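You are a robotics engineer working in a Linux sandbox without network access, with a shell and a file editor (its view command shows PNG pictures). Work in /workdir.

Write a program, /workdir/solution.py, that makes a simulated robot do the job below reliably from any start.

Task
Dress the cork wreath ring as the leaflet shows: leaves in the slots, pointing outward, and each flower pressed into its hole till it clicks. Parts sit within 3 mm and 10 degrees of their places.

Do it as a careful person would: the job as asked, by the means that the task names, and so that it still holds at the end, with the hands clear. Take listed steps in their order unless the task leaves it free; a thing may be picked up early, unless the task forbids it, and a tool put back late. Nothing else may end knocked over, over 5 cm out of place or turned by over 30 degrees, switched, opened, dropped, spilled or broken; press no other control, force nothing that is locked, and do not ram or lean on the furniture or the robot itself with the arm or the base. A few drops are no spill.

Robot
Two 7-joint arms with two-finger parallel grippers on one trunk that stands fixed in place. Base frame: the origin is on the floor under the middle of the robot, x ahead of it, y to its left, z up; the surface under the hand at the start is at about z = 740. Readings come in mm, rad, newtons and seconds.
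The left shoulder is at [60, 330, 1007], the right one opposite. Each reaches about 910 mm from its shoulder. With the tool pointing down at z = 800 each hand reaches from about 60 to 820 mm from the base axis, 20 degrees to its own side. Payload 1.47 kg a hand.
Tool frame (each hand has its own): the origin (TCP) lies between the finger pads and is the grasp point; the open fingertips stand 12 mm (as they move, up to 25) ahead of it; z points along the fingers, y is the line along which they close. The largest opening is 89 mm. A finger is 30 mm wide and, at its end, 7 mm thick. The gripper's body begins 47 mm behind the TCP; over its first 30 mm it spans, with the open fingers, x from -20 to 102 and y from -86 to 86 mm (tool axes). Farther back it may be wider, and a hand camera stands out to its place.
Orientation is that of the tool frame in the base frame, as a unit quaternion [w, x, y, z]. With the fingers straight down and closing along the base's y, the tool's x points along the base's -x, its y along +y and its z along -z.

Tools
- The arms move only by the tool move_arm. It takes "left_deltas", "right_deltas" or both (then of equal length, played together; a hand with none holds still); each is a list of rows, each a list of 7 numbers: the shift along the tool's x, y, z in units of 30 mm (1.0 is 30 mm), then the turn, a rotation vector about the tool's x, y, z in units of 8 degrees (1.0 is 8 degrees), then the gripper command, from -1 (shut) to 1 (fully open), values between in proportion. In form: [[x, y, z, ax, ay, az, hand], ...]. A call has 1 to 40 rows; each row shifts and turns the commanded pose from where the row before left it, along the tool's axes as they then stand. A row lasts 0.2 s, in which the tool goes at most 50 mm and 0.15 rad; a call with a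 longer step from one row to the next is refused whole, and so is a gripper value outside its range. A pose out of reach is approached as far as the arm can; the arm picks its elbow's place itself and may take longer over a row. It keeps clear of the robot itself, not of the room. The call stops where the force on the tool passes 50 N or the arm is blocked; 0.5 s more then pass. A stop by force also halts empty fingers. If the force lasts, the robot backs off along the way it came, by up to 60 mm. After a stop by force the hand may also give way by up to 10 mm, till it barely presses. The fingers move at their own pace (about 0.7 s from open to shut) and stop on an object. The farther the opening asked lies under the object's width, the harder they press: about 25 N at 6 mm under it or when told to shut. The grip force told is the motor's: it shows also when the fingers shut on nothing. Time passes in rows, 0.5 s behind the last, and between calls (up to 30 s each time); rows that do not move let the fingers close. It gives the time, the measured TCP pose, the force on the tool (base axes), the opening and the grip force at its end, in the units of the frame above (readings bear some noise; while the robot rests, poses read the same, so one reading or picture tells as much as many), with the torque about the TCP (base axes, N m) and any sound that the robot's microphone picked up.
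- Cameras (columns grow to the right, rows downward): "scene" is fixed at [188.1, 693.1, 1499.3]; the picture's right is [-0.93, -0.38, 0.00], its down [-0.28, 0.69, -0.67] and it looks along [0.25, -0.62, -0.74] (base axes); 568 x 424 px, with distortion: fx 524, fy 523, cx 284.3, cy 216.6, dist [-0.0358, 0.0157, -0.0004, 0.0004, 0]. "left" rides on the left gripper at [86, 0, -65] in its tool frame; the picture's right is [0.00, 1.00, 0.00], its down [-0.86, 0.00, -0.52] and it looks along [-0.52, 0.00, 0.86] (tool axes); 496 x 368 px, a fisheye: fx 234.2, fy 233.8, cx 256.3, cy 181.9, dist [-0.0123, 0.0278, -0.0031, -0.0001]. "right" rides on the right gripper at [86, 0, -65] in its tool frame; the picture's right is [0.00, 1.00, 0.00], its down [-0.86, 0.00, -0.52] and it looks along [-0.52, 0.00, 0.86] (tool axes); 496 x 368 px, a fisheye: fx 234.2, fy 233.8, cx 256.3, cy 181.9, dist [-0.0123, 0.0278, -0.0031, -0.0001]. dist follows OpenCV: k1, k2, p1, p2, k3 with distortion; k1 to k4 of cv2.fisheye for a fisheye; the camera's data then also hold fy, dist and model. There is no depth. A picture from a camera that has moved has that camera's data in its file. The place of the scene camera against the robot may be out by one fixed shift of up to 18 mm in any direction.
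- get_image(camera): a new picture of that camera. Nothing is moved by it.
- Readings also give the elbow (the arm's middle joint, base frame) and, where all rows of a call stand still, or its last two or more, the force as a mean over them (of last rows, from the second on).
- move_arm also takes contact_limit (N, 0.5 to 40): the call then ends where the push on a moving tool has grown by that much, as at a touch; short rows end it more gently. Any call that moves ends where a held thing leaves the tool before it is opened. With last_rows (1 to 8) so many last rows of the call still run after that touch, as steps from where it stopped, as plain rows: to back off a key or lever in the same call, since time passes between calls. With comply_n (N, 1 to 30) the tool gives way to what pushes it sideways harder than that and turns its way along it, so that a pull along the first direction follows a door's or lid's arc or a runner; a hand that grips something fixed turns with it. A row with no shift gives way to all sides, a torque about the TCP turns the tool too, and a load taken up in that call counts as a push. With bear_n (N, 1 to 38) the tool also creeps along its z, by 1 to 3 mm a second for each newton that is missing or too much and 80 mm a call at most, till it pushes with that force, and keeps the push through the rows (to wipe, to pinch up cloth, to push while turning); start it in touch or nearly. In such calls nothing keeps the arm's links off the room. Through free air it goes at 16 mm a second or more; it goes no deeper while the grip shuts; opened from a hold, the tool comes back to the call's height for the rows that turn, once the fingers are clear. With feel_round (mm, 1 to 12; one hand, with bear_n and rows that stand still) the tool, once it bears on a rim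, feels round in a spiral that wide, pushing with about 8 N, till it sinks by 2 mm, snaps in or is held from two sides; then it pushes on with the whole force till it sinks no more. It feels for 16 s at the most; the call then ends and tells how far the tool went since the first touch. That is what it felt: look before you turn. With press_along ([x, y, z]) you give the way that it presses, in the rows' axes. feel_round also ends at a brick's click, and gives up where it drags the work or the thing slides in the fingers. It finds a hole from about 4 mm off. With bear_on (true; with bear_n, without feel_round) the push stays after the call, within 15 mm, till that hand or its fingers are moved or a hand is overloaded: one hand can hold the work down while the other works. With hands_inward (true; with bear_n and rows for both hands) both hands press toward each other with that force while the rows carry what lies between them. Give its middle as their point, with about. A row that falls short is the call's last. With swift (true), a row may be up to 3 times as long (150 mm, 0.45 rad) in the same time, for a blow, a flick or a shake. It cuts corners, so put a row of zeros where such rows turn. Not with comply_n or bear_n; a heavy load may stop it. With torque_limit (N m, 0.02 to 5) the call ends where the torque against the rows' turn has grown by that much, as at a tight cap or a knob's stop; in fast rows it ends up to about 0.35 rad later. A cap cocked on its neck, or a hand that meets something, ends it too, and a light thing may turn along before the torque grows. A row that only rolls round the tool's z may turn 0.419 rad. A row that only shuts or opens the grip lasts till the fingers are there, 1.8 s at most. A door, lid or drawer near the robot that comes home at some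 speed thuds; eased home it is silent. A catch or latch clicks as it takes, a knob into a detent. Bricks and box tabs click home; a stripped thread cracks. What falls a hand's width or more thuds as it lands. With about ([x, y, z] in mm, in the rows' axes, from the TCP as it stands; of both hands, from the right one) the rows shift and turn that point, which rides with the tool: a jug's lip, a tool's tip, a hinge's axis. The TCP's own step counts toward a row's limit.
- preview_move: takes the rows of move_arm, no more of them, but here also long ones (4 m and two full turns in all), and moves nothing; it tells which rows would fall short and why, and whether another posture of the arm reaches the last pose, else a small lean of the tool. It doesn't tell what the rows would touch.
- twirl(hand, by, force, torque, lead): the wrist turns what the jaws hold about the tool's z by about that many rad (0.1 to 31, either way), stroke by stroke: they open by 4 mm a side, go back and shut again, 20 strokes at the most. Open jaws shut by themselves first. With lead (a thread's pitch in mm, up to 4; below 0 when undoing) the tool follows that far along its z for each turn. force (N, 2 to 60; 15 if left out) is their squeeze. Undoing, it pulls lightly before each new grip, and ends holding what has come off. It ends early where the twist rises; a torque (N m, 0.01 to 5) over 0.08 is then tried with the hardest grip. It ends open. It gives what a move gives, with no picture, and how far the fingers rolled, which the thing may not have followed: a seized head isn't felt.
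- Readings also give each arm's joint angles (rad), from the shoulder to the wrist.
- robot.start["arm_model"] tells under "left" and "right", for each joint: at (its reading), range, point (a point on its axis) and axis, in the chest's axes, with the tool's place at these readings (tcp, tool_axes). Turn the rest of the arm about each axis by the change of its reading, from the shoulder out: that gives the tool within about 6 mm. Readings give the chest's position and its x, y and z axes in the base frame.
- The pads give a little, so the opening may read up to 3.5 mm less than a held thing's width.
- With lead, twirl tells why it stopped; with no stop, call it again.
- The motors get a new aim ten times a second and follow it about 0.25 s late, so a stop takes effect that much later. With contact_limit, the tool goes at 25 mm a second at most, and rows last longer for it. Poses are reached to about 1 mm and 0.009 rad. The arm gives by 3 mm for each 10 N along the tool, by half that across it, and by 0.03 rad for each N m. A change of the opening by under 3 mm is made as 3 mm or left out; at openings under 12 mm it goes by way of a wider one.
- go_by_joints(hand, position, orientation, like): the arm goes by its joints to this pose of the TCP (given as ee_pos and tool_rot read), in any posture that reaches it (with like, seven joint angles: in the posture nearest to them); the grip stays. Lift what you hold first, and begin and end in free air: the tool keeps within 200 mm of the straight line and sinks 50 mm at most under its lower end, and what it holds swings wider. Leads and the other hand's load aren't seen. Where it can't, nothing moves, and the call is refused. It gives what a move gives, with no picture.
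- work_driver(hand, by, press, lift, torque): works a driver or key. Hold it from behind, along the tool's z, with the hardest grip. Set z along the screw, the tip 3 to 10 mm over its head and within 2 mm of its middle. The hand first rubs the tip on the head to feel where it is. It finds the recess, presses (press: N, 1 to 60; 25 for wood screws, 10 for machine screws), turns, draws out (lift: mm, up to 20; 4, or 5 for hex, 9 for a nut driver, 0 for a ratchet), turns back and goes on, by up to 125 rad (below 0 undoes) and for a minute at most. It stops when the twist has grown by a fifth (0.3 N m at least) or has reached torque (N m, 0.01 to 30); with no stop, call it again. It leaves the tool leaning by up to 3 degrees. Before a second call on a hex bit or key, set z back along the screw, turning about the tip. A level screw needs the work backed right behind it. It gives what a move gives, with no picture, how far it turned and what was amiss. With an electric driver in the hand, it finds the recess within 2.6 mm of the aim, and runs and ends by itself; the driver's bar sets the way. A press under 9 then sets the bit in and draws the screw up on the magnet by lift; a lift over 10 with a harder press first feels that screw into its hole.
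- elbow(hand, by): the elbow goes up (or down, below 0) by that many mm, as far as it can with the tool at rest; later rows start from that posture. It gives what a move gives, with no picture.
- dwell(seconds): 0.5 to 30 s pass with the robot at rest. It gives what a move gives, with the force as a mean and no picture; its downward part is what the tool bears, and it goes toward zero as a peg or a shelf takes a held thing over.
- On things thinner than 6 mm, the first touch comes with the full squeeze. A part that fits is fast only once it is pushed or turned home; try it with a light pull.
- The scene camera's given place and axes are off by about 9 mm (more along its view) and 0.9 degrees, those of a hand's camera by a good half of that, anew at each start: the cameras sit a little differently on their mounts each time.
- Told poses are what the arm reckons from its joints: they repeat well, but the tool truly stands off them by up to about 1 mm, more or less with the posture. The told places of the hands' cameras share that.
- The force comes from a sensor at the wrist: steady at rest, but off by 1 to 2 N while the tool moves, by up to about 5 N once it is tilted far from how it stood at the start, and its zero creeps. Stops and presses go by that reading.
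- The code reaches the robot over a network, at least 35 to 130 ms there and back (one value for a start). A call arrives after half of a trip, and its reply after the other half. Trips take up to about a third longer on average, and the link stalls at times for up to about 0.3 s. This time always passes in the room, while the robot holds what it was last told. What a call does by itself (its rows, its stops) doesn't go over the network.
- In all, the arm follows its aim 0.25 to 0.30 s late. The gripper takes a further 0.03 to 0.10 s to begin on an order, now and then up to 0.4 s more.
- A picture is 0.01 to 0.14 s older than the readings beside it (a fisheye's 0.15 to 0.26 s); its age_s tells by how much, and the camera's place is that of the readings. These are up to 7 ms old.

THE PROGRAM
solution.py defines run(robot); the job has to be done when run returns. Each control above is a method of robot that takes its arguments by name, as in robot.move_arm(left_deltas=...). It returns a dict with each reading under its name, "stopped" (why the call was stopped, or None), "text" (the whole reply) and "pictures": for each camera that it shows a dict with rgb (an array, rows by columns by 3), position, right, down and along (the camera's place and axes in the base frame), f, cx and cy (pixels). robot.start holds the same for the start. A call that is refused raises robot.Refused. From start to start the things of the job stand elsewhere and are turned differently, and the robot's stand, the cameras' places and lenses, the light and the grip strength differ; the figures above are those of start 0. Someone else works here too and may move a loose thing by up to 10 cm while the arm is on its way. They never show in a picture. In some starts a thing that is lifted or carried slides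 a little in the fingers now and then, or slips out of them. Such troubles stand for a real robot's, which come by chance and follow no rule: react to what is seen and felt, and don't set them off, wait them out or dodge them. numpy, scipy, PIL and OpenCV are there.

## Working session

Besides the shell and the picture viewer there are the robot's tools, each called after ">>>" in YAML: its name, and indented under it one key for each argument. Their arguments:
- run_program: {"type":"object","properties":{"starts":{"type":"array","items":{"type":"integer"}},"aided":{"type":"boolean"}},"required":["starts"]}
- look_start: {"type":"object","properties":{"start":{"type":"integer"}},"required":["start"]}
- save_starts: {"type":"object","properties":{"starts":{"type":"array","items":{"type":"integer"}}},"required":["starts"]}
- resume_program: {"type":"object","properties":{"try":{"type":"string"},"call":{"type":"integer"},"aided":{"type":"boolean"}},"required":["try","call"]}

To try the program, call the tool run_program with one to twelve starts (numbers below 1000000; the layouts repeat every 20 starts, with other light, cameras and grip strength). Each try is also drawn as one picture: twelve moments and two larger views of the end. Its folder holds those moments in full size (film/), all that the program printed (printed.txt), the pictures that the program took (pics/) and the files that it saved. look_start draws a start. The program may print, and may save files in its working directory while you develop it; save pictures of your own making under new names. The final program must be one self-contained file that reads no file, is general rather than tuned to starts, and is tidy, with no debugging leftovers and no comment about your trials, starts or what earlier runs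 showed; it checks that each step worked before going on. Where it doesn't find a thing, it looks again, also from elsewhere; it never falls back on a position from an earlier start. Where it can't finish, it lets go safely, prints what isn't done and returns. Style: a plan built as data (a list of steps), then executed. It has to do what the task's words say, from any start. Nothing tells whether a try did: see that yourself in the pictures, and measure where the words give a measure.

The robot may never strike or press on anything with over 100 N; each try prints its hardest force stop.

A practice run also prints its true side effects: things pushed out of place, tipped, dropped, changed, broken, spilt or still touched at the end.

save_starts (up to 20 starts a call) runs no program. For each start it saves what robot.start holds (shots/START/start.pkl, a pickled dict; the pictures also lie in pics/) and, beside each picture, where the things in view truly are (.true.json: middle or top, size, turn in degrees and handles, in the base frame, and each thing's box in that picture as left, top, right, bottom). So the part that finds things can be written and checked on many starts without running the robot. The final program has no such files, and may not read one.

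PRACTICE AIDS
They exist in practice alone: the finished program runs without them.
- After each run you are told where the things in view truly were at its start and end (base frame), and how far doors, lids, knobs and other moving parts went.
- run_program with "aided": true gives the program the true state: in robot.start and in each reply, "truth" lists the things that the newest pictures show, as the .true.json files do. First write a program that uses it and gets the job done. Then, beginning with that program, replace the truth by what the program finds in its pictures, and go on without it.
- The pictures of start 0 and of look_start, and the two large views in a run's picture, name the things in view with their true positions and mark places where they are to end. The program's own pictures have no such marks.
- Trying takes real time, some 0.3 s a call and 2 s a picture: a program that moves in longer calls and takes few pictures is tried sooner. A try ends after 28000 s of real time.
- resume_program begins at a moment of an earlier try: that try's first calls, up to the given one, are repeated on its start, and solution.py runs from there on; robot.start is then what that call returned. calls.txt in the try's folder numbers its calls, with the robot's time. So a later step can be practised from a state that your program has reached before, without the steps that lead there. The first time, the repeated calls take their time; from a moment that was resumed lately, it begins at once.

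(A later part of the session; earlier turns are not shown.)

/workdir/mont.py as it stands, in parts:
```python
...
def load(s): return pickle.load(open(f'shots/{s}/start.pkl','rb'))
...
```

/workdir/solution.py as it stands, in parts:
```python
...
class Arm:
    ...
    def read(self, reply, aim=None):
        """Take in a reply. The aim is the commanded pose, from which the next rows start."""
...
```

View /workdir/v/ends.png

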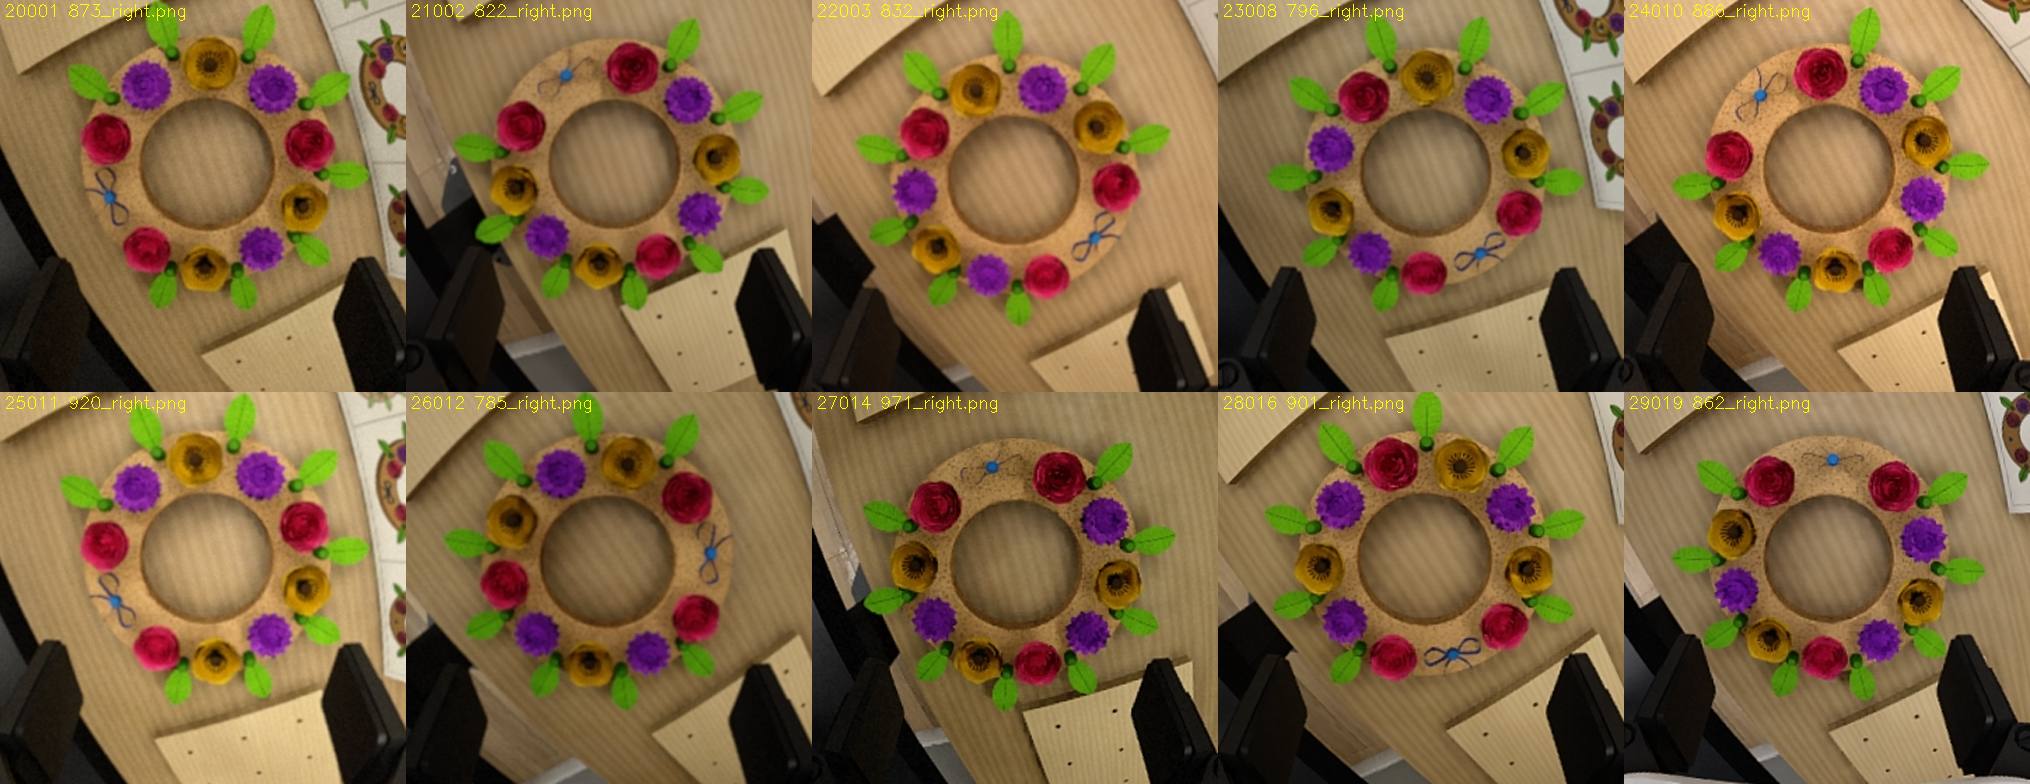

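>>> run_program:
  starts: [30000,31004,32005,33006,34007,35009,36013,37015,38017,39018]
  aided: false

```text
start 30000: the program ran to its end; ended at 1290 s after 867 calls; force stops 0; side effects: none; picture: runs/034_start30000/film.png
truly, at the start (base frame, mm): cork wreath ring middle [405.0, -29.0, 757.0], turned -19.0 degrees; leaf pick middle [315.0, 350.0, 759.0], turned -90.0 degrees; leaf pick middle [293.0, 219.0, 759.0], turned -46.0 degrees; leaf pick middle [517.0, 406.0, 754.0], turned -70.0 degrees; leaf pick middle [375.0, 243.0, 759.0], turned -90.0 degrees; leaf pick middle [435.0, 350.0, 759.0], turned -90.0 degrees; leaf pick middle [435.0, 243.0, 759.0], turned -90.0 degrees; leaf pick middle [568.0, 266.0, 751.0], turned -89.0 degrees; leaf pick middle [510.0, 233.0, 759.0], turned -177.0 degrees; paper rose middle [276.0, -360.0, 765.0], turned 29.0 degrees; paper poppy middle [538.0, -252.0, 756.0], turned 81.0 degrees; paper dahlia middle [387.0, -512.0, 765.0], turned 149.0 degrees; paper poppy middle [273.0, -518.0, 765.0], turned -143.0 degrees; paper rose middle [273.0, -258.0, 756.0], turned -140.0 degrees; paper dahlia middle [405.0, -350.0, 769.0], turned 110.0 degrees; paper poppy middle [480.0, -425.0, 769.0], turned 150.0 degrees
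truly, at the end (base frame, mm): cork wreath ring middle [403.0, -23.0, 757.0], turned -19.0 degrees; leaf pick middle [535.0, -69.0, 765.0], turned -20.0 degrees; leaf pick middle [323.0, 93.0, 765.0], turned 124.0 degrees; leaf pick middle [482.0, -138.0, 765.0], turned -56.0 degrees; leaf pick middle [538.0, 17.0, 765.0], turned 17.0 degrees; leaf pick middle [406.0, 117.0, 765.0], turned 89.0 degrees; leaf pick middle [268.0, -64.0, 765.0], turned -163.0 degrees; leaf pick middle [270.0, 23.0, 765.0], turned 160.0 degrees; paper rose middle [431.0, -116.0, 775.0], turned 51.0 degrees; paper poppy middle [480.0, -82.0, 775.0], turned -63.0 degrees; paper dahlia middle [306.0, -21.0, 775.0], turned -83.0 degrees; paper poppy middle [326.0, 36.0, 775.0], turned -35.0 degrees; paper rose middle [323.0, -78.0, 775.0], turned 0.0 degrees; paper dahlia middle [500.0, -25.0, 775.0], turned -126.0 degrees; paper poppy middle [483.0, 32.0, 775.0], turned -80.0 degrees; paper dahlia middle [375.0, 70.0, 775.0], turned -167.0 degrees
The wreath is dressed.

start 31004: the program ran to its end; ended at 1240 s after 812 calls; force stops 0; side effects: none; picture: runs/034_start31004/film.png
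truly, at the start (base frame, mm): cork wreath ring middle [480.0, 85.0, 757.0], turned -157.0 degrees; leaf pick middle [350.0, 453.0, 759.0], turned -12.0 degrees; leaf pick middle [306.0, 357.0, 751.0], turned 73.0 degrees; leaf pick middle [387.0, 545.0, 747.0], turned 145.0 degrees; leaf pick middle [613.0, 387.0, 747.0], turned 54.0 degrees; leaf pick middle [485.0, 449.0, 759.0], turned -90.0 degrees; leaf pick middle [485.0, 342.0, 759.0], turned -90.0 degrees; leaf pick middle [545.0, 449.0, 759.0], turned -90.0 degrees; leaf pick middle [545.0, 342.0, 759.0], turned -90.0 degrees; paper rose middle [380.0, -325.0, 769.0], turned -90.0 degrees; paper poppy middle [530.0, -175.0, 769.0], turned -50.0 degrees; paper dahlia middle [306.0, -259.0, 765.0], turned -160.0 degrees; paper poppy middle [385.0, -394.0, 765.0], turned -90.0 degrees; paper rose middle [305.0, -184.0, 765.0], turned -105.0 degrees; paper dahlia middle [306.0, -355.0, 765.0], turned 90.0 degrees; paper poppy middle [518.0, -384.0, 756.0], turned 27.0 degrees
truly, at the end (base frame, mm): cork wreath ring middle [464.0, 73.0, 757.0], turned -159.0 degrees; leaf pick middle [329.0, 110.0, 765.0], turned 164.0 degrees; leaf pick middle [387.0, -45.0, 765.0], turned -123.0 degrees; leaf pick middle [471.0, -67.0, 765.0], turned -87.0 degrees; leaf pick middle [333.0, 23.0, 765.0], turned -159.0 degrees; leaf pick middle [600.0, 36.0, 765.0], turned -15.0 degrees; leaf pick middle [552.0, -37.0, 765.0], turned -51.0 degrees; leaf pick middle [542.0, 189.0, 765.0], turned 56.0 degrees; leaf pick middle [596.0, 122.0, 765.0], turned 21.0 degrees; paper rose middle [490.0, 166.0, 775.0], turned 35.0 degrees; paper poppy middle [561.0, 77.0, 775.0], turned -142.0 degrees; paper dahlia middle [388.0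, 12.0, 775.0], turned -36.0 degrees; paper poppy middle [367.0, 68.0, 775.0], turned 28.0 degrees; paper rose middle [498.0, -18.0, 775.0], turned -139.0 degrees; paper dahlia middle [545.0, 19.0, 775.0], turned -22.0 degrees; paper poppy middle [438.0, -21.0, 775.0], turned -71.0 degrees
The wreath is dressed.

start 32005: the program ran to its end; ended at 1174 s after 768 calls; force stops 0; side effects: none; picture: runs/034_start32005/film.png
truly, at the start (base frame, mm): cork wreath ring middle [464.0, 18.0, 757.0], turned 116.0 degrees; leaf pick middle [365.0, 400.0, 759.0], turned -90.0 degrees; leaf pick middle [365.0, 293.0, 759.0], turned -90.0 degrees; leaf pick middle [619.0, 281.0, 747.0], turned -22.0 degrees; leaf pick middle [308.0, 407.0, 747.0], turned -97.0 degrees; leaf pick middle [485.0, 400.0, 759.0], turned -90.0 degrees; leaf pick middle [485.0, 293.0, 759.0], turned -90.0 degrees; leaf pick middle [574.0, 413.0, 754.0], turned 149.0 degrees; leaf pick middle [545.0, 293.0, 759.0], turned -90.0 degrees; paper rose middle [322.0, -381.0, 756.0], turned -83.0 degrees; paper poppy middle [530.0, -225.0, 769.0], turned -50.0 degrees; paper dahlia middle [305.0, -307.0, 765.0], turned -115.0 degrees; paper poppy middle [358.0, -469.0, 765.0], turned 109.0 degrees; paper rose middle [380.0, -225.0, 769.0], turned 70.0 degrees; paper dahlia middle [455.0, -300.0, 769.0], turned 110.0 degrees; paper poppy middle [549.0, -433.0, 756.0], turned -149.0 degrees
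truly, at the end (base frame, mm): cork wreath ring middle [468.0, 21.0, 757.0], turned 117.0 degrees; leaf pick middle [531.0, -104.0, 765.0], turned -63.0 degrees; leaf pick middle [343.0, 85.0, 765.0], turned 152.0 degrees; leaf pick middle [369.0, -78.0, 765.0], turned -135.0 degrees; leaf pick middle [329.0, 0.0, 765.0], turned -172.0 degrees; leaf pick middle [405.0, 146.0, 765.0], turned 116.0 degrees; leaf pick middle [593.0, -44.0, 765.0], turned -27.0 degrees; leaf pick middle [445.0, -117.0, 765.0], turned -100.0 degrees; leaf pick middle [491.0, 159.0, 765.0], turned 81.0 degrees; paper rose middle [382.0, -23.0, 775.0], turned 51.0 degrees; paper poppy middle [454.0, 117.0, 775.0], turned -47.0 degrees; paper dahlia middle [424.0, -65.0, 775.0], turned -153.0 degrees; paper poppy middle [373.0, 37.0, 775.0], turned -131.0 degrees; paper rose middle [513.0, 107.0, 775.0], turned 37.0 degrees; paper dahlia middle [537.0, -48.0, 775.0], turned 174.0 degrees; paper poppy middle [483.0, -75.0, 775.0], turned 133.0 degrees
The wreath is dressed.

start 33006: the program ran to its end; ended at 1311 s after 854 calls; force stops 0; side effects: none; picture: runs/034_start33006/film.png
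truly, at the start (base frame, mm): cork wreath ring middle [645.0, 19.0, 757.0], turned 3.0 degrees; leaf pick middle [465.0, 350.0, 759.0], turned -90.0 degrees; leaf pick middle [427.0, 202.0, 754.0], turned -80.0 degrees; leaf pick middle [457.0, 452.0, 747.0], turned 95.0 degrees; leaf pick middle [525.0, 243.0, 759.0], turned -90.0 degrees; leaf pick middle [585.0, 350.0, 759.0], turned -90.0 degrees; leaf pick middle [585.0, 243.0, 759.0], turned -90.0 degrees; leaf pick middle [632.0, 463.0, 751.0], turned 132.0 degrees; leaf pick middle [645.0, 243.0, 759.0], turned -90.0 degrees; paper rose middle [407.0, -257.0, 765.0], turned -13.0 degrees; paper poppy middle [649.0, -257.0, 769.0], turned -51.0 degrees; paper dahlia middle [497.0, -328.0, 769.0], turned -11.0 degrees; paper poppy middle [405.0, -417.0, 765.0], turned 53.0 degrees; paper rose middle [484.0, -517.0, 765.0], turned 69.0 degrees; paper dahlia middle [572.0, -330.0, 769.0], turned 109.0 degrees; paper poppy middle [615.0, -490.0, 765.0], turned -89.0 degrees
truly, at the end (base frame, mm): cork wreath ring middle [529.0, 24.0, 757.0], turned 7.0 degrees; leaf pick middle [469.0, 151.0, 765.0], turned 115.0 degrees; leaf pick middle [406.0, 91.0, 765.0], turned 151.0 degrees; leaf pick middle [390.0, 5.0, 765.0], turned -171.0 degrees; leaf pick middle [556.0, 162.0, 765.0], turned 78.0 degrees; leaf pick middle [653.0, -42.0, 765.0], turned -27.0 degrees; leaf pick middle [669.0, 43.0, 765.0], turned 8.0 degrees; leaf pick middle [427.0, -73.0, 765.0], turned -136.0 degrees; leaf pick middle [632.0, 121.0, 765.0], turned 43.0 degrees; paper rose middle [483.0, -61.0, 775.0], turned -66.0 degrees; paper poppy middle [576.0, 109.0, 775.0], turned 124.0 degrees; paper dahlia middle [442.0, -17.0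, 775.0], turned 113.0 degrees; paper poppy middle [434.0, 42.0, 775.0], turned 166.0 degrees; paper rose middle [596.0, -46.0, 775.0], turned -27.0 degrees; paper dahlia middle [617.0, 66.0, 775.0], turned 53.0 degrees; paper poppy middle [625.0, 6.0, 775.0], turned -165.0 degrees
The wreath is dressed.

start 34007: the program ran to its end; ended at 1207 s after 803 calls; force stops 0; side effects: none; picture: runs/034_start34007/film.png
truly, at the start (base frame, mm): cork wreath ring middle [567.0, 56.0, 757.0], turned -69.0 degrees; leaf pick middle [465.0, 450.0, 759.0], turned -90.0 degrees; leaf pick middle [465.0, 343.0, 759.0], turned -90.0 degrees; leaf pick middle [545.0, 529.0, 747.0], turned -10.0 degrees; leaf pick middle [396.0, 443.0, 747.0], turned 154.0 degrees; leaf pick middle [585.0, 450.0, 759.0], turned -90.0 degrees; leaf pick middle [585.0, 343.0, 759.0], turned -90.0 degrees; leaf pick middle [674.0, 488.0, 754.0], turned 145.0 degrees; leaf pick middle [645.0, 343.0, 759.0], turned -90.0 degrees; paper rose middle [406.0, -181.0, 765.0], turned 91.0 degrees; paper poppy middle [630.0, -175.0, 769.0], turned -50.0 degrees; paper dahlia middle [425.0, -257.0, 765.0], turned -151.0 degrees; paper poppy middle [555.0, -325.0, 769.0], turned 30.0 degrees; paper rose middle [480.0, -175.0, 769.0], turned 70.0 degrees; paper dahlia middle [555.0, -250.0, 769.0], turned 110.0 degrees; paper poppy middle [610.0, -419.0, 765.0], turned -45.0 degrees
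truly, at the end (base frame, mm): cork wreath ring middle [509.0, 53.0, 757.0], turned -69.0 degrees; leaf pick middle [546.0, 189.0, 765.0], turned 73.0 degrees; leaf pick middle [458.0, 184.0, 765.0], turned 111.0 degrees; leaf pick middle [391.0, 130.0, 765.0], turned 146.0 degrees; leaf pick middle [474.0, -83.0, 765.0], turned -105.0 degrees; leaf pick middle [627.0, -22.0, 765.0], turned -31.0 degrees; leaf pick middle [618.0, 142.0, 765.0], turned 38.0 degrees; leaf pick middle [560.0, -77.0, 765.0], turned -69.0 degrees; leaf pick middle [649.0, 62.0, 765.0], turned 3.0 degrees; paper rose middle [457.0, -28.0, 775.0], turned 19.0 degrees; paper poppy middle [603.0, 29.0, 775.0], turned -142.0 degrees; paper dahlia middle [570.0, -22.0, 775.0], turned -136.0 degrees; paper poppy middle [503.0, 150.0, 775.0], turned -157.0 degrees; paper rose middle [599.0, 89.0, 775.0], turned -10.0 degrees; paper dahlia middle [561.0, 135.0, 775.0], turned -127.0 degrees; paper poppy middle [515.0, -44.0, 775.0], turned -21.0 degrees
The wreath is dressed.

start 35009: the program ran to its end; ended at 1158 s after 756 calls; force stops 0; side effects: none; picture: runs/034_start35009/film.png
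truly, at the start (base frame, mm): cork wreath ring middle [523.0, 90.0, 757.0], turned -174.0 degrees; leaf pick middle [365.0, 449.0, 759.0], turned -90.0 degrees; leaf pick middle [365.0, 342.0, 759.0], turned -90.0 degrees; leaf pick middle [297.0, 504.0, 747.0], turned 132.0 degrees; leaf pick middle [425.0, 342.0, 759.0], turned -90.0 degrees; leaf pick middle [485.0, 449.0, 759.0], turned -90.0 degrees; leaf pick middle [485.0, 342.0, 759.0], turned -90.0 degrees; leaf pick middle [573.0, 467.0, 754.0], turned -140.0 degrees; leaf pick middle [615.0, 286.0, 751.0], turned -95.0 degrees; paper rose middle [322.0, -287.0, 765.0], turned 12.0 degrees; paper poppy middle [467.0, -411.0, 765.0], turned -122.0 degrees; paper dahlia middle [426.0, -245.0, 769.0], turned 0.0 degrees; paper poppy middle [512.0, -306.0, 769.0], turned 40.0 degrees; paper rose middle [413.0, -171.0, 769.0], turned 80.0 degrees; paper dahlia middle [500.0, -232.0, 769.0], turned 120.0 degrees; paper poppy middle [560.0, -389.0, 765.0], turned 117.0 degrees
truly, at the end (base frame, mm): cork wreath ring middle [498.0, 69.0, 757.0], turned -175.0 degrees; leaf pick middle [603.0, 162.0, 765.0], turned 42.0 degrees; leaf pick middle [377.0, 141.0, 765.0], turned 149.0 degrees; leaf pick middle [467.0, -68.0, 765.0], turned -103.0 degrees; leaf pick middle [637.0, 83.0, 765.0], turned 7.0 degrees; leaf pick middle [619.0, -2.0, 765.0], turned -29.0 degrees; leaf pick middle [554.0, -59.0, 765.0], turned -66.0 degrees; leaf pick middle [358.0, 56.0, 765.0], turned -175.0 degrees; leaf pick middle [392.0, -24.0, 765.0], turned -138.0 degrees; paper rose middle [507.0, -28.0, 775.0], turned -8.0 degrees; paper poppy middle [403.0, 90.0, 775.0], turned -18.0 degrees; paper dahlia middle [587.0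, 107.0, 775.0], turned -72.0 degrees; paper poppy middle [592.0, 48.0, 775.0], turned -22.0 degrees; paper rose middle [547.0, 152.0, 775.0], turned 174.0 degrees; paper dahlia middle [562.0, -4.0, 775.0], turned -24.0 degrees; paper poppy middle [448.0, -15.0, 775.0], turned 76.0 degrees
The wreath is dressed.

start 36013: the program ran to its end; ended at 1179 s after 766 calls; force stops 0; side effects: none; picture: runs/034_start36013/film.png
truly, at the start (base frame, mm): cork wreath ring middle [531.0, -52.0, 757.0], turned 9.0 degrees; leaf pick middle [404.0, 306.0, 759.0], turned -82.0 degrees; leaf pick middle [419.0, 200.0, 759.0], turned -82.0 degrees; leaf pick middle [474.0, 423.0, 747.0], turned -138.0 degrees; leaf pick middle [479.0, 208.0, 759.0], turned -82.0 degrees; leaf pick middle [540.0, 443.0, 751.0], turned 67.0 degrees; leaf pick middle [538.0, 216.0, 759.0], turned -82.0 degrees; leaf pick middle [583.0, 331.0, 759.0], turned -82.0 degrees; leaf pick middle [597.0, 225.0, 759.0], turned -82.0 degrees; paper rose middle [361.0, -381.0, 765.0], turned -80.0 degrees; paper poppy middle [580.0, -275.0, 769.0], turned -50.0 degrees; paper dahlia middle [359.0, -515.0, 765.0], turned 14.0 degrees; paper poppy middle [357.0, -270.0, 765.0], turned 156.0 degrees; paper rose middle [430.0, -275.0, 769.0], turned 70.0 degrees; paper dahlia middle [477.0, -513.0, 765.0], turned -32.0 degrees; paper poppy middle [574.0, -483.0, 756.0], turned -5.0 degrees
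truly, at the end (base frame, mm): cork wreath ring middle [507.0, -39.0, 757.0], turned 7.0 degrees; leaf pick middle [385.0, 30.0, 765.0], turned 151.0 degrees; leaf pick middle [646.0, -23.0, 765.0], turned 6.0 degrees; leaf pick middle [367.0, -55.0, 765.0], turned -174.0 degrees; leaf pick middle [449.0, 88.0, 765.0], turned 115.0 degrees; leaf pick middle [403.0, -134.0, 765.0], turned -137.0 degrees; leaf pick middle [535.0, 98.0, 765.0], turned 79.0 degrees; leaf pick middle [629.0, -108.0, 765.0], turned -29.0 degrees; leaf pick middle [611.0, 56.0, 765.0], turned 42.0 degrees; paper rose middle [459.0, -124.0, 775.0], turned -104.0 degrees; paper poppy middle [555.0, 46.0, 775.0], turned -68.0 degrees; paper dahlia middle [419.0, -79.0, 775.0], turned 170.0 degrees; paper poppy middle [412.0, -20.0, 775.0], turned -132.0 degrees; paper rose middle [496.0, 57.0, 775.0], turned 72.0 degrees; paper dahlia middle [441.0, 32.0, 775.0], turned 51.0 degrees; paper poppy middle [602.0, -58.0, 775.0], turned 164.0 degrees
The wreath is dressed.

start 37015: the program ran to its end; ended at 1225 s after 808 calls; force stops 0; side effects: none; picture: runs/034_start37015/film.png
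truly, at the start (base frame, mm): cork wreath ring middle [536.0, -80.0, 757.0], turned 24.0 degrees; leaf pick middle [415.0, 299.0, 759.0], turned -90.0 degrees; leaf pick middle [330.0, 153.0, 751.0], turned -109.0 degrees; leaf pick middle [355.0, 381.0, 747.0], turned 150.0 degrees; leaf pick middle [355.0, 273.0, 747.0], turned -122.0 degrees; leaf pick middle [535.0, 299.0, 759.0], turned -90.0 degrees; leaf pick middle [535.0, 192.0, 759.0], turned -90.0 degrees; leaf pick middle [595.0, 299.0, 759.0], turned -90.0 degrees; leaf pick middle [624.0, 160.0, 754.0], turned 146.0 degrees; paper rose middle [413.0, -568.0, 765.0], turned 139.0 degrees; paper poppy middle [580.0, -325.0, 769.0], turned -50.0 degrees; paper dahlia middle [371.0, -489.0, 756.0], turned 125.0 degrees; paper poppy middle [588.0, -566.0, 765.0], turned -4.0 degrees; paper rose middle [430.0, -325.0, 769.0], turned 70.0 degrees; paper dahlia middle [505.0, -400.0, 769.0], turned 110.0 degrees; paper poppy middle [580.0, -475.0, 769.0], turned 150.0 degrees
truly, at the end (base frame, mm): cork wreath ring middle [505.0, -57.0, 757.0], turned 23.0 degrees; leaf pick middle [492.0, 83.0, 765.0], turned 95.0 degrees; leaf pick middle [375.0, -111.0, 765.0], turned -157.0 degrees; leaf pick middle [432.0, -177.0, 765.0], turned -121.0 degrees; leaf pick middle [367.0, -24.0, 765.0], turned 167.0 degrees; leaf pick middle [641.0, -89.0, 765.0], turned -13.0 degrees; leaf pick middle [578.0, 63.0, 765.0], turned 57.0 degrees; leaf pick middle [634.0, -3.0, 765.0], turned 20.0 degrees; leaf pick middle [413.0, 49.0, 765.0], turned 131.0 degrees; paper rose middle [483.0, -151.0, 775.0], turned 144.0 degrees; paper poppy middle [527.0, 38.0, 775.0], turned -49.0 degrees; paper dahlia middle [431.0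, -120.0, 775.0], turned 75.0 degrees; paper poppy middle [408.0, -65.0, 775.0], turned 130.0 degrees; paper rose middle [467.0, 33.0, 775.0], turned 105.0 degrees; paper dahlia middle [578.0, 7.0, 775.0], turned 87.0 degrees; paper poppy middle [601.0, -48.0, 775.0], turned -111.0 degrees
The wreath is dressed.

start 38017: the program ran to its end; ended at 1468 s after 994 calls; force stops 0; side effects: none; picture: runs/034_start38017/film.png
truly, at the start (base frame, mm): cork wreath ring middle [580.0, 50.0, 757.0], turned 161.0 degrees; leaf pick middle [455.0, 424.0, 759.0], turned -85.0 degrees; leaf pick middle [465.0, 318.0, 759.0], turned -85.0 degrees; leaf pick middle [521.0, 527.0, 747.0], turned 2.0 degrees; leaf pick middle [400.0, 329.0, 753.0], turned 81.0 degrees; leaf pick middle [575.0, 436.0, 759.0], turned -85.0 degrees; leaf pick middle [585.0, 329.0, 759.0], turned -85.0 degrees; leaf pick middle [662.0, 474.0, 754.0], turned -137.0 degrees; leaf pick middle [645.0, 335.0, 759.0], turned -85.0 degrees; paper rose middle [446.0, -383.0, 756.0], turned 170.0 degrees; paper poppy middle [689.0, -165.0, 756.0], turned -151.0 degrees; paper dahlia middle [480.0, -250.0, 769.0], turned -10.0 degrees; paper poppy middle [551.0, -395.0, 765.0], turned 126.0 degrees; paper rose middle [480.0, -175.0, 769.0], turned 70.0 degrees; paper dahlia middle [555.0, -250.0, 769.0], turned 110.0 degrees; paper poppy middle [689.0, -356.0, 756.0], turned -155.0 degrees
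truly, at the end (base frame, mm): cork wreath ring middle [502.0, 21.0, 757.0], turned 160.0 degrees; leaf pick middle [581.0, -96.0, 765.0], turned -54.0 degrees; leaf pick middle [371.0, 70.0, 765.0], turned 159.0 degrees; leaf pick middle [367.0, -18.0, 765.0], turned -164.0 degrees; leaf pick middle [416.0, -89.0, 765.0], turned -127.0 degrees; leaf pick middle [634.0, -27.0, 765.0], turned -19.0 degrees; leaf pick middle [638.0, 59.0, 765.0], turned 16.0 degrees; leaf pick middle [497.0, -119.0, 765.0], turned -91.0 degrees; leaf pick middle [425.0, 138.0, 765.0], turned 122.0 degrees; paper rose middle [469.0, -70.0, 775.0], turned 46.0 degrees; paper poppy middle [426.0, 81.0, 775.0], turned 77.0 degrees; paper dahlia middle [599.0, 17.0, 775.0], turned -106.0 degrees; paper poppy middle [422.0, -33.0, 775.0], turned 0.0 degrees; paper rose middle [583.0, 74.0, 775.0], turned -5.0 degrees; paper dahlia middle [529.0, -73.0, 775.0], turned 102.0 degrees; paper poppy middle [578.0, -40.0, 775.0], turned -103.0 degrees
put: the poppy is no longer where it was
The wreath is dressed.

start 39018: the program ran to its end; ended at 1602 s after 981 calls; force stops 0; side effects: none; picture: runs/034_start39018/film.png
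truly, at the start (base frame, mm): cork wreath ring middle [464.0, 45.0, 757.0], turned -74.0 degrees; leaf pick middle [299.0, 455.0, 751.0], turned 80.0 degrees; leaf pick middle [365.0, 343.0, 759.0], turned -90.0 degrees; leaf pick middle [618.0, 277.0, 747.0], turned -36.0 degrees; leaf pick middle [503.0, 541.0, 747.0], turned 23.0 degrees; leaf pick middle [485.0, 450.0, 759.0], turned -90.0 degrees; leaf pick middle [485.0, 343.0, 759.0], turned -90.0 degrees; leaf pick middle [545.0, 450.0, 759.0], turned -90.0 degrees; leaf pick middle [545.0, 343.0, 759.0], turned -90.0 degrees; paper rose middle [322.0, -328.0, 756.0], turned 99.0 degrees; paper poppy middle [530.0, -175.0, 769.0], turned -50.0 degrees; paper dahlia middle [380.0, -250.0, 769.0], turned -10.0 degrees; paper poppy middle [491.0, -385.0, 765.0], turned -85.0 degrees; paper rose middle [380.0, -175.0, 769.0], turned 70.0 degrees; paper dahlia middle [455.0, -250.0, 769.0], turned 110.0 degrees; paper poppy middle [364.0, -419.0, 765.0], turned -30.0 degrees
truly, at the end (base frame, mm): cork wreath ring middle [464.0, 50.0, 757.0], turned -72.0 degrees; leaf pick middle [420.0, -83.0, 765.0], turned -109.0 degrees; leaf pick middle [420.0, 184.0, 765.0], turned 108.0 degrees; leaf pick middle [350.0, 133.0, 765.0], turned 144.0 degrees; leaf pick middle [507.0, -84.0, 765.0], turned -72.0 degrees; leaf pick middle [604.0, 50.0, 765.0], turned 0.0 degrees; leaf pick middle [577.0, 132.0, 765.0], turned 36.0 degrees; leaf pick middle [577.0, -32.0, 765.0], turned -36.0 degrees; leaf pick middle [507.0, 183.0, 765.0], turned 72.0 degrees; paper rose middle [407.0, -28.0, 775.0], turned 59.0 degrees; paper poppy middle [464.0, 147.0, 775.0], turned 104.0 degrees; paper dahlia middle [407.0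, 129.0, 775.0], turned 22.0 degrees; paper poppy middle [556.0, 20.0, 775.0], turned -23.0 degrees; paper rose middle [556.0, 80.0, 775.0], turned -21.0 degrees; paper dahlia middle [521.0, -28.0, 775.0], turned 121.0 degrees; paper poppy middle [464.0, -47.0, 775.0], turned -25.0 degrees
put: the leaf does not go into slot 2
The wreath is dressed.
```

```bash
cd /workdir; python3 - <<'E'
s=open('chk.py').read()
new='''D={
30000:((403,-23,-19),[(535,-69,-20),(323,93,124),(482,-138,-56),(538,17,17),(406,117,89),(268,-64,-163),(270,23,160)],[(431,-116),(480,-82),(306,-21),(326,36),(323,-78),(500,-25),(483,32)]),
31004:((464,73,-159),[(329,110,164),(387,-45,-123),(471,-67,-87),(333,23,-159),(600,36,-15),(552,-37,-51),(542,189,56),(596,122,21)],[(490,166),(561,77),(388,12),(367,68),(498,-18),(545,19),(438,-21)]),
32005:((468,21,117),[(531,-104,-63),(343,85,152),(369,-78,-135),(329,0,-172),(405,146,116),(593,-44,-27),(445,-117,-100),(491,159,81)],[(382,-23),(454,117),(424,-65),(373,37),(513,107),(537,-48),(483,-75)]),
33006:((529,24,7),[(469,151,115),(406,91,151),(390,5,-171),(556,162,78),(653,-42,-27),(669,43,8),(427,-73,-136),(632,121,43)],[(483,-61),(576,109),(442,-17),(434,42),(596,-46),(617,66),(625,6)]),
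34007:((509,53,-69),[(546,189,73),(458,184,111),(391,130,146),(474,-83,-105),(627,-22,-31),(618,142,38),(560,-77,-69),(649,62,3)],[(457,-28),(603,29),(570,-22),(503,150),(599,89),(561,135),(515,-44)]),
35009:((498,69,-175),[(603,162,42),(377,141,149),(467,-68,-103),(637,83,7),(619,-2,-29),(554,-59,-66),(358,56,-175),(392,-24,-138)],[(507,-28),(403,90),(587,107),(592,48),(547,152),(562,-4),(448,-15)]),
36013:((507,-39,7),[(385,30,151),(646,-23,6),(367,-55,-174),(449,88,115),(403,-134,-137),(535,98,79),(629,-108,-29),(611,56,42)],[(459,-124),(555,46),(419,-79),(412,-20),(496,57),(441,32),(602,-58)]),
37015:((505,-57,23),[(492,83,95),(375,-111,-157),(432,-177,-121),(367,-24,167),(641,-89,-13),(578,63,57),(634,-3,20),(413,49,131)],[(483,-151),(527,38),(431,-120),(408,-65),(467,33),(578,7),(601,-48)]),
38017:((502,21,160),[(581,-96,-54),(371,70,159),(367,-18,-164),(416,-89,-127),(634,-27,-19),(638,59,16),(497,-119,-91),(425,138,122)],[(469,-70),(426,81),(599,17),(422,-33),(583,74),(529,-73),(578,-40)]),
39018:((464,50,-72),[(420,-83,-109),(420,184,108),(350,133,144),(507,-84,-72),(604,50,0),(577,132,36),(577,-32,-36),(507,183,72)],[(407,-28),(464,147),(407,129),(556,20),(556,80),(521,-28),(464,-47)]),
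}
'''
a=s.index('D={'); b=s.index("K='rose")
open('chk2.py','w').write(s[:a]+new+s[b:])
E
python3 chk2.py; python3 - <<'E'
import cv2,glob,numpy as np
ims=[]
for d in sorted(glob.glob('runs/034*')):
    fs=sorted(glob.glob(d+'/pics/*_right.png')+glob.glob(d+'/pics/*_left.png'),key=lambda f:int(f.split('/')[-1].split('_')[0]))
    im=cv2.imread(fs[-1])[30:310,110:400]; im=cv2.resize(im,None,fx=1.4,fy=1.4,interpolation=cv2.INTER_CUBIC)
    cv2.putText(im,d[-5:]+' '+fs[-1].split('/')[-1],(4,16),0,.55,(0,255,255),1); ims.append(im)
cv2.imwrite('v/ends.png',np.vstack([np.hstack(ims[:5]),np.hstack(ims[5:])]))
E
cat runs/03[34]*/printed.txt | sort | uniq -c; cmp solution.py final_v2.py && cmp solution.py runs/034_start30000/solution.py && echo same
```

```text
30000 [1, 2, 3, 5, 6, 7, 8] leaf mm 1.6 deg 1 flower mm 1.1 True
31004 [1, 2, 3, 4, 5, 6, 7, 8] leaf mm 2.2 deg 1 flower mm 1.6 True
32005 [1, 2, 3, 4, 5, 6, 7, 8] leaf mm 1.7 deg 1 flower mm 1.4 True
33006 [1, 2, 3, 4, 5, 6, 7, 8] leaf mm 2.5 deg 2 flower mm 1.5 True
34007 [1, 2, 3, 4, 5, 6, 7, 8] leaf mm 1.8 deg 2 flower mm 1.5 True
35009 [1, 2, 3, 4, 5, 6, 7, 8] leaf mm 1.8 deg 2 flower mm 1.5 True
36013 [1, 2, 3, 4, 5, 6, 7, 8] leaf mm 1.9 deg 1 flower mm 1.5 True
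37015 [1, 2, 3, 4, 5, 6, 7, 8] leaf mm 2.5 deg 3 flower mm 1.4 True
38017 [1, 2, 3, 4, 5, 6, 7, 8] leaf mm 1.8 deg 2 flower mm 1.7 True
39018 [1, 2, 3, 4, 5, 6, 7, 8] leaf mm 1.4 deg 1 flower mm 1.2 True
ring pose fitted to the flowers
30000 [ 0.1 -0.1 -0.4] 1:0.5/0.3/-1 2:0.4/0.7/-1 3:1.1/1.1/+0 5:0.6/0.5/+0 6:1.3/1.3/-1 7:1.3/1.4/-1 8:1.5/1.5/+0
31004 [ 0.  -0.7 -0.4] 1:0.6/0.5/-1 2:0.3/0.3/+0 3:0.7/0.7/+0 4:0.8/0.6/+0 5:0.9/0.8/+0 6:1.6/1.4/+0 7:1.3/1.3/+0 8:1.0/0.8/-1
32005 [ 0.5 -0.1 -0.3] 1:0.3/0.3/+0 2:0.9/1.1/-1 3:1.4/1.6/-1 4:1.4/1.3/-1 5:0.7/0.6/+0 6:0.8/0.5/-1 7:0.2/0.3/+0 8:0.8/0.9/+0
33006 [0.6 0.1 0.4] 1:1.2/0.5/+2 2:1.3/1.2/+1 3:1.3/1.3/-0 4:0.8/0.7/-1 5:1.0/1.0/-0 6:1.0/1.1/-0 7:1.6/1.2/+2 8:1.6/1.6/+1
34007 [0.1 0.2 0.5] 1:1.0/1.0/-0 2:0.3/0.1/-0 3:0.1/0.7/+2 4:0.6/0.7/-0 5:1.0/0.8/-1 6:1.9/1.2/-2 7:0.8/0.8/-0 8:1.7/1.4/-1
35009 [-0.2 -0.5  0.4] 1:1.5/1.4/-0 2:1.0/0.9/-0 3:1.1/1.2/+1 4:0.4/0.3/-0 5:0.9/0.7/+1 6:1.1/0.6/+2 7:1.3/0.6/+2 8:1.1/1.0/+1
36013 [-0.2  0.1 -0.4] 1:0.7/0.8/+0 2:0.4/0.4/-1 3:1.4/1.3/-1 4:0.6/0.8/+0 5:0.4/0.5/+0 6:0.4/0.5/+0 7:1.1/1.1/-1 8:1.1/1.2/+0
37015 [-0.4  0.6 -0.1] 1:1.0/1.0/+0 2:1.2/0.3/-3 3:1.2/0.5/-2 4:0.7/0.7/+0 5:0.3/0.2/+0 6:1.7/1.7/+0 7:1.0/1.0/+0 8:1.1/1.1/+0
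38017 [ 0.5 -0.6 -0.3] 1:1.3/1.1/-2 2:1.1/1.0/-1 3:1.2/1.1/+0 4:0.2/0.6/+1 5:0.3/0.4/+1 6:1.1/0.8/+2 7:1.2/0.7/+1 8:1.3/1.3/+0
39018 [ 0.1  0.1 -0. ] 1:0.9/0.6/-1 2:1.3/1.3/+0 3:0.1/0.1/+0 4:0.2/0.2/+0 5:0.2/0.2/+0 6:0.4/0.3/+0 7:1.4/1.4/+0 8:1.3/1.3/+0
     20 The wreath is dressed.
      2 put: the leaf does not go into slot 2
      1 put: the leaf is no longer where it was
      1 put: the poppy is no longer where it was
same
```

View /workdir/v/ends.png

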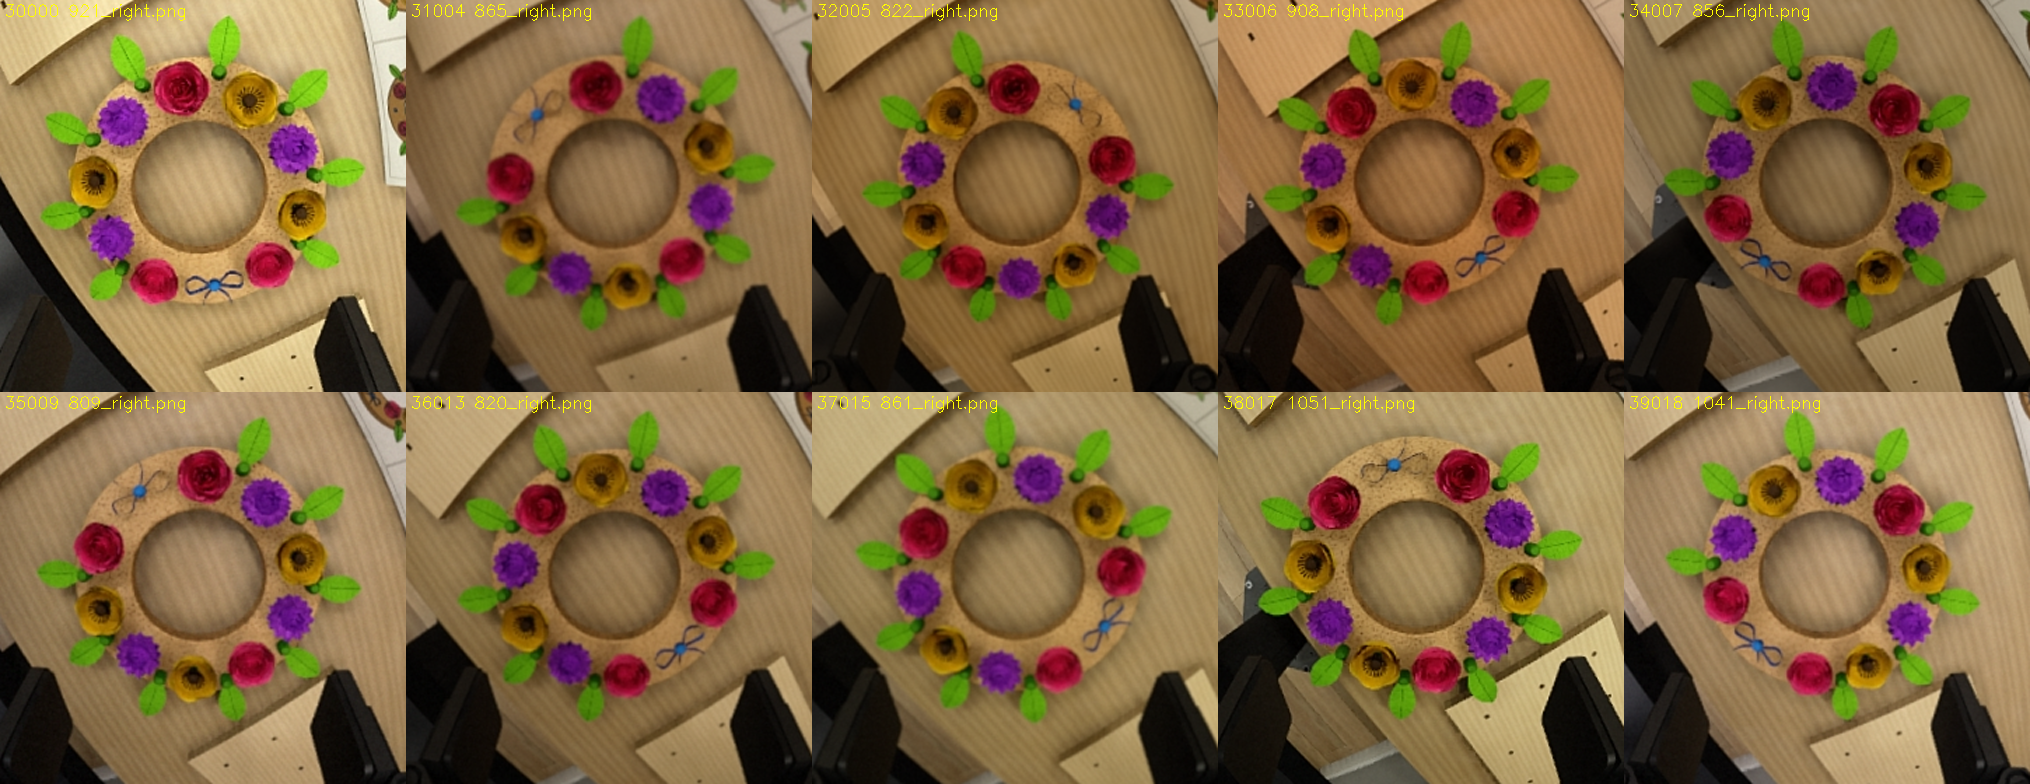

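```bash
cd /workdir; python3 - <<'E'
import cv2,glob,json,numpy as np
rows=[]
for d in ('runs/033_start27014','runs/034_start39018'):
    fs=sorted(glob.glob(d+'/pics/*_right.png')+glob.glob(d+'/pics/*_left.png'),key=lambda f:int(f.split('/')[-1].split('_')[0]))
    P=np.array([json.load(open(f[:-3]+'json'))['position'] for f in fs])
    close=np.linalg.norm(np.diff(P,axis=0),axis=1)<45
    best=(0,0);k=0
    while k<len(close):
        j=k
        while j<len(close) and close[j]: j+=1
        best=max(best,(j-k,k)); k=j+1
    n,k=best; print(d,n,[f.split('/')[-1] for f in fs[k:k+n+1]])
    ims=[]
    for f in fs[k:k+11]:
        im=cv2.resize(cv2.imread(f)[200:310,225:305],None,fx=2.3,fy=2.3,interpolation=cv2.INTER_CUBIC); cv2.putText(im,f.split('/')[-1],(2,14),0,.5,(0,255,255),1); ims.append(im)
    rows.append(np.hstack(ims))
cv2.imwrite('v/m.png',np.vstack(rows))
E
```

```text
runs/033_start27014 10 ['289_left.png', '295_left.png', '301_left.png', '308_left.png', '314_left.png', '321_left.png', '327_left.png', '334_left.png', '340_left.png', '346_left.png', '353_left.png']
runs/034_start39018 10 ['408_left.png', '416_left.png', '423_left.png', '430_left.png', '437_left.png', '444_left.png', '450_left.png', '457_left.png', '463_left.png', '469_left.png', '476_left.png']
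```

View /workdir/v/m.png

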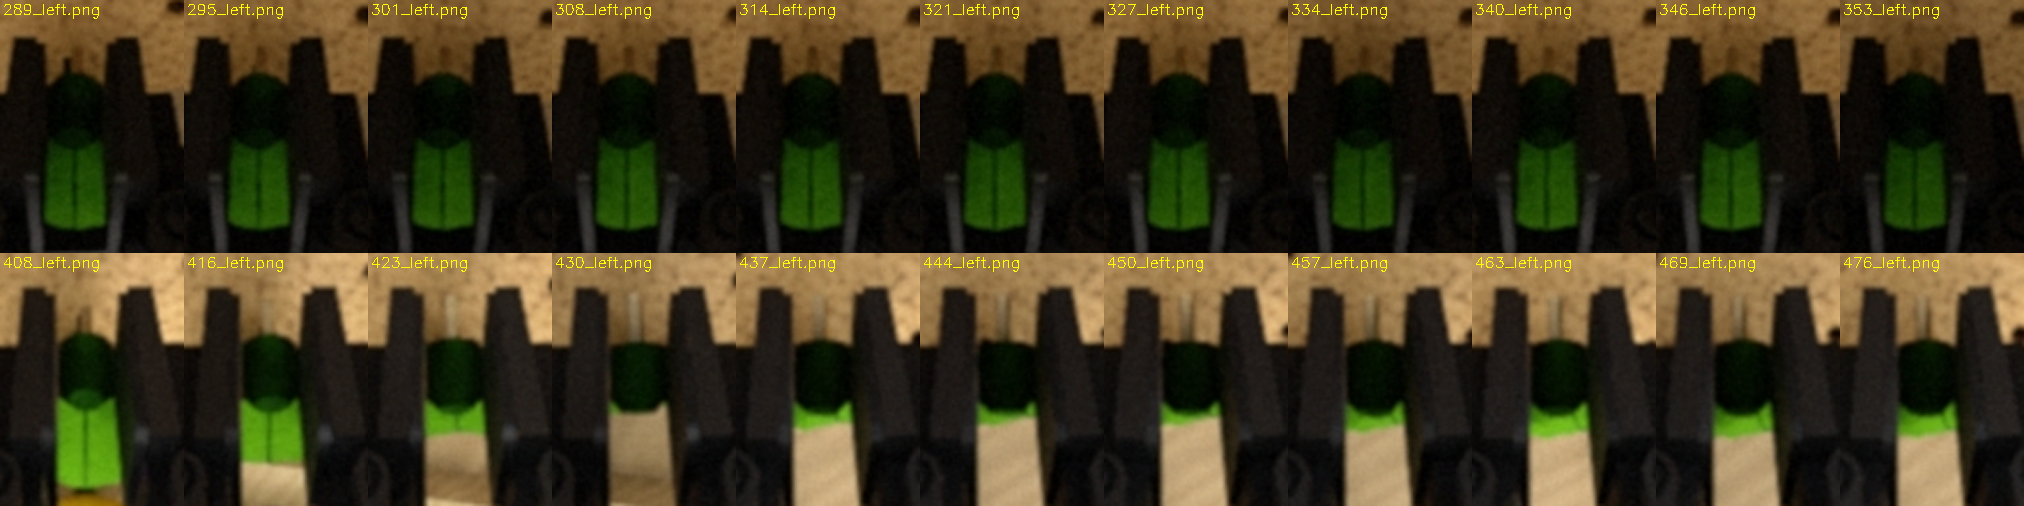

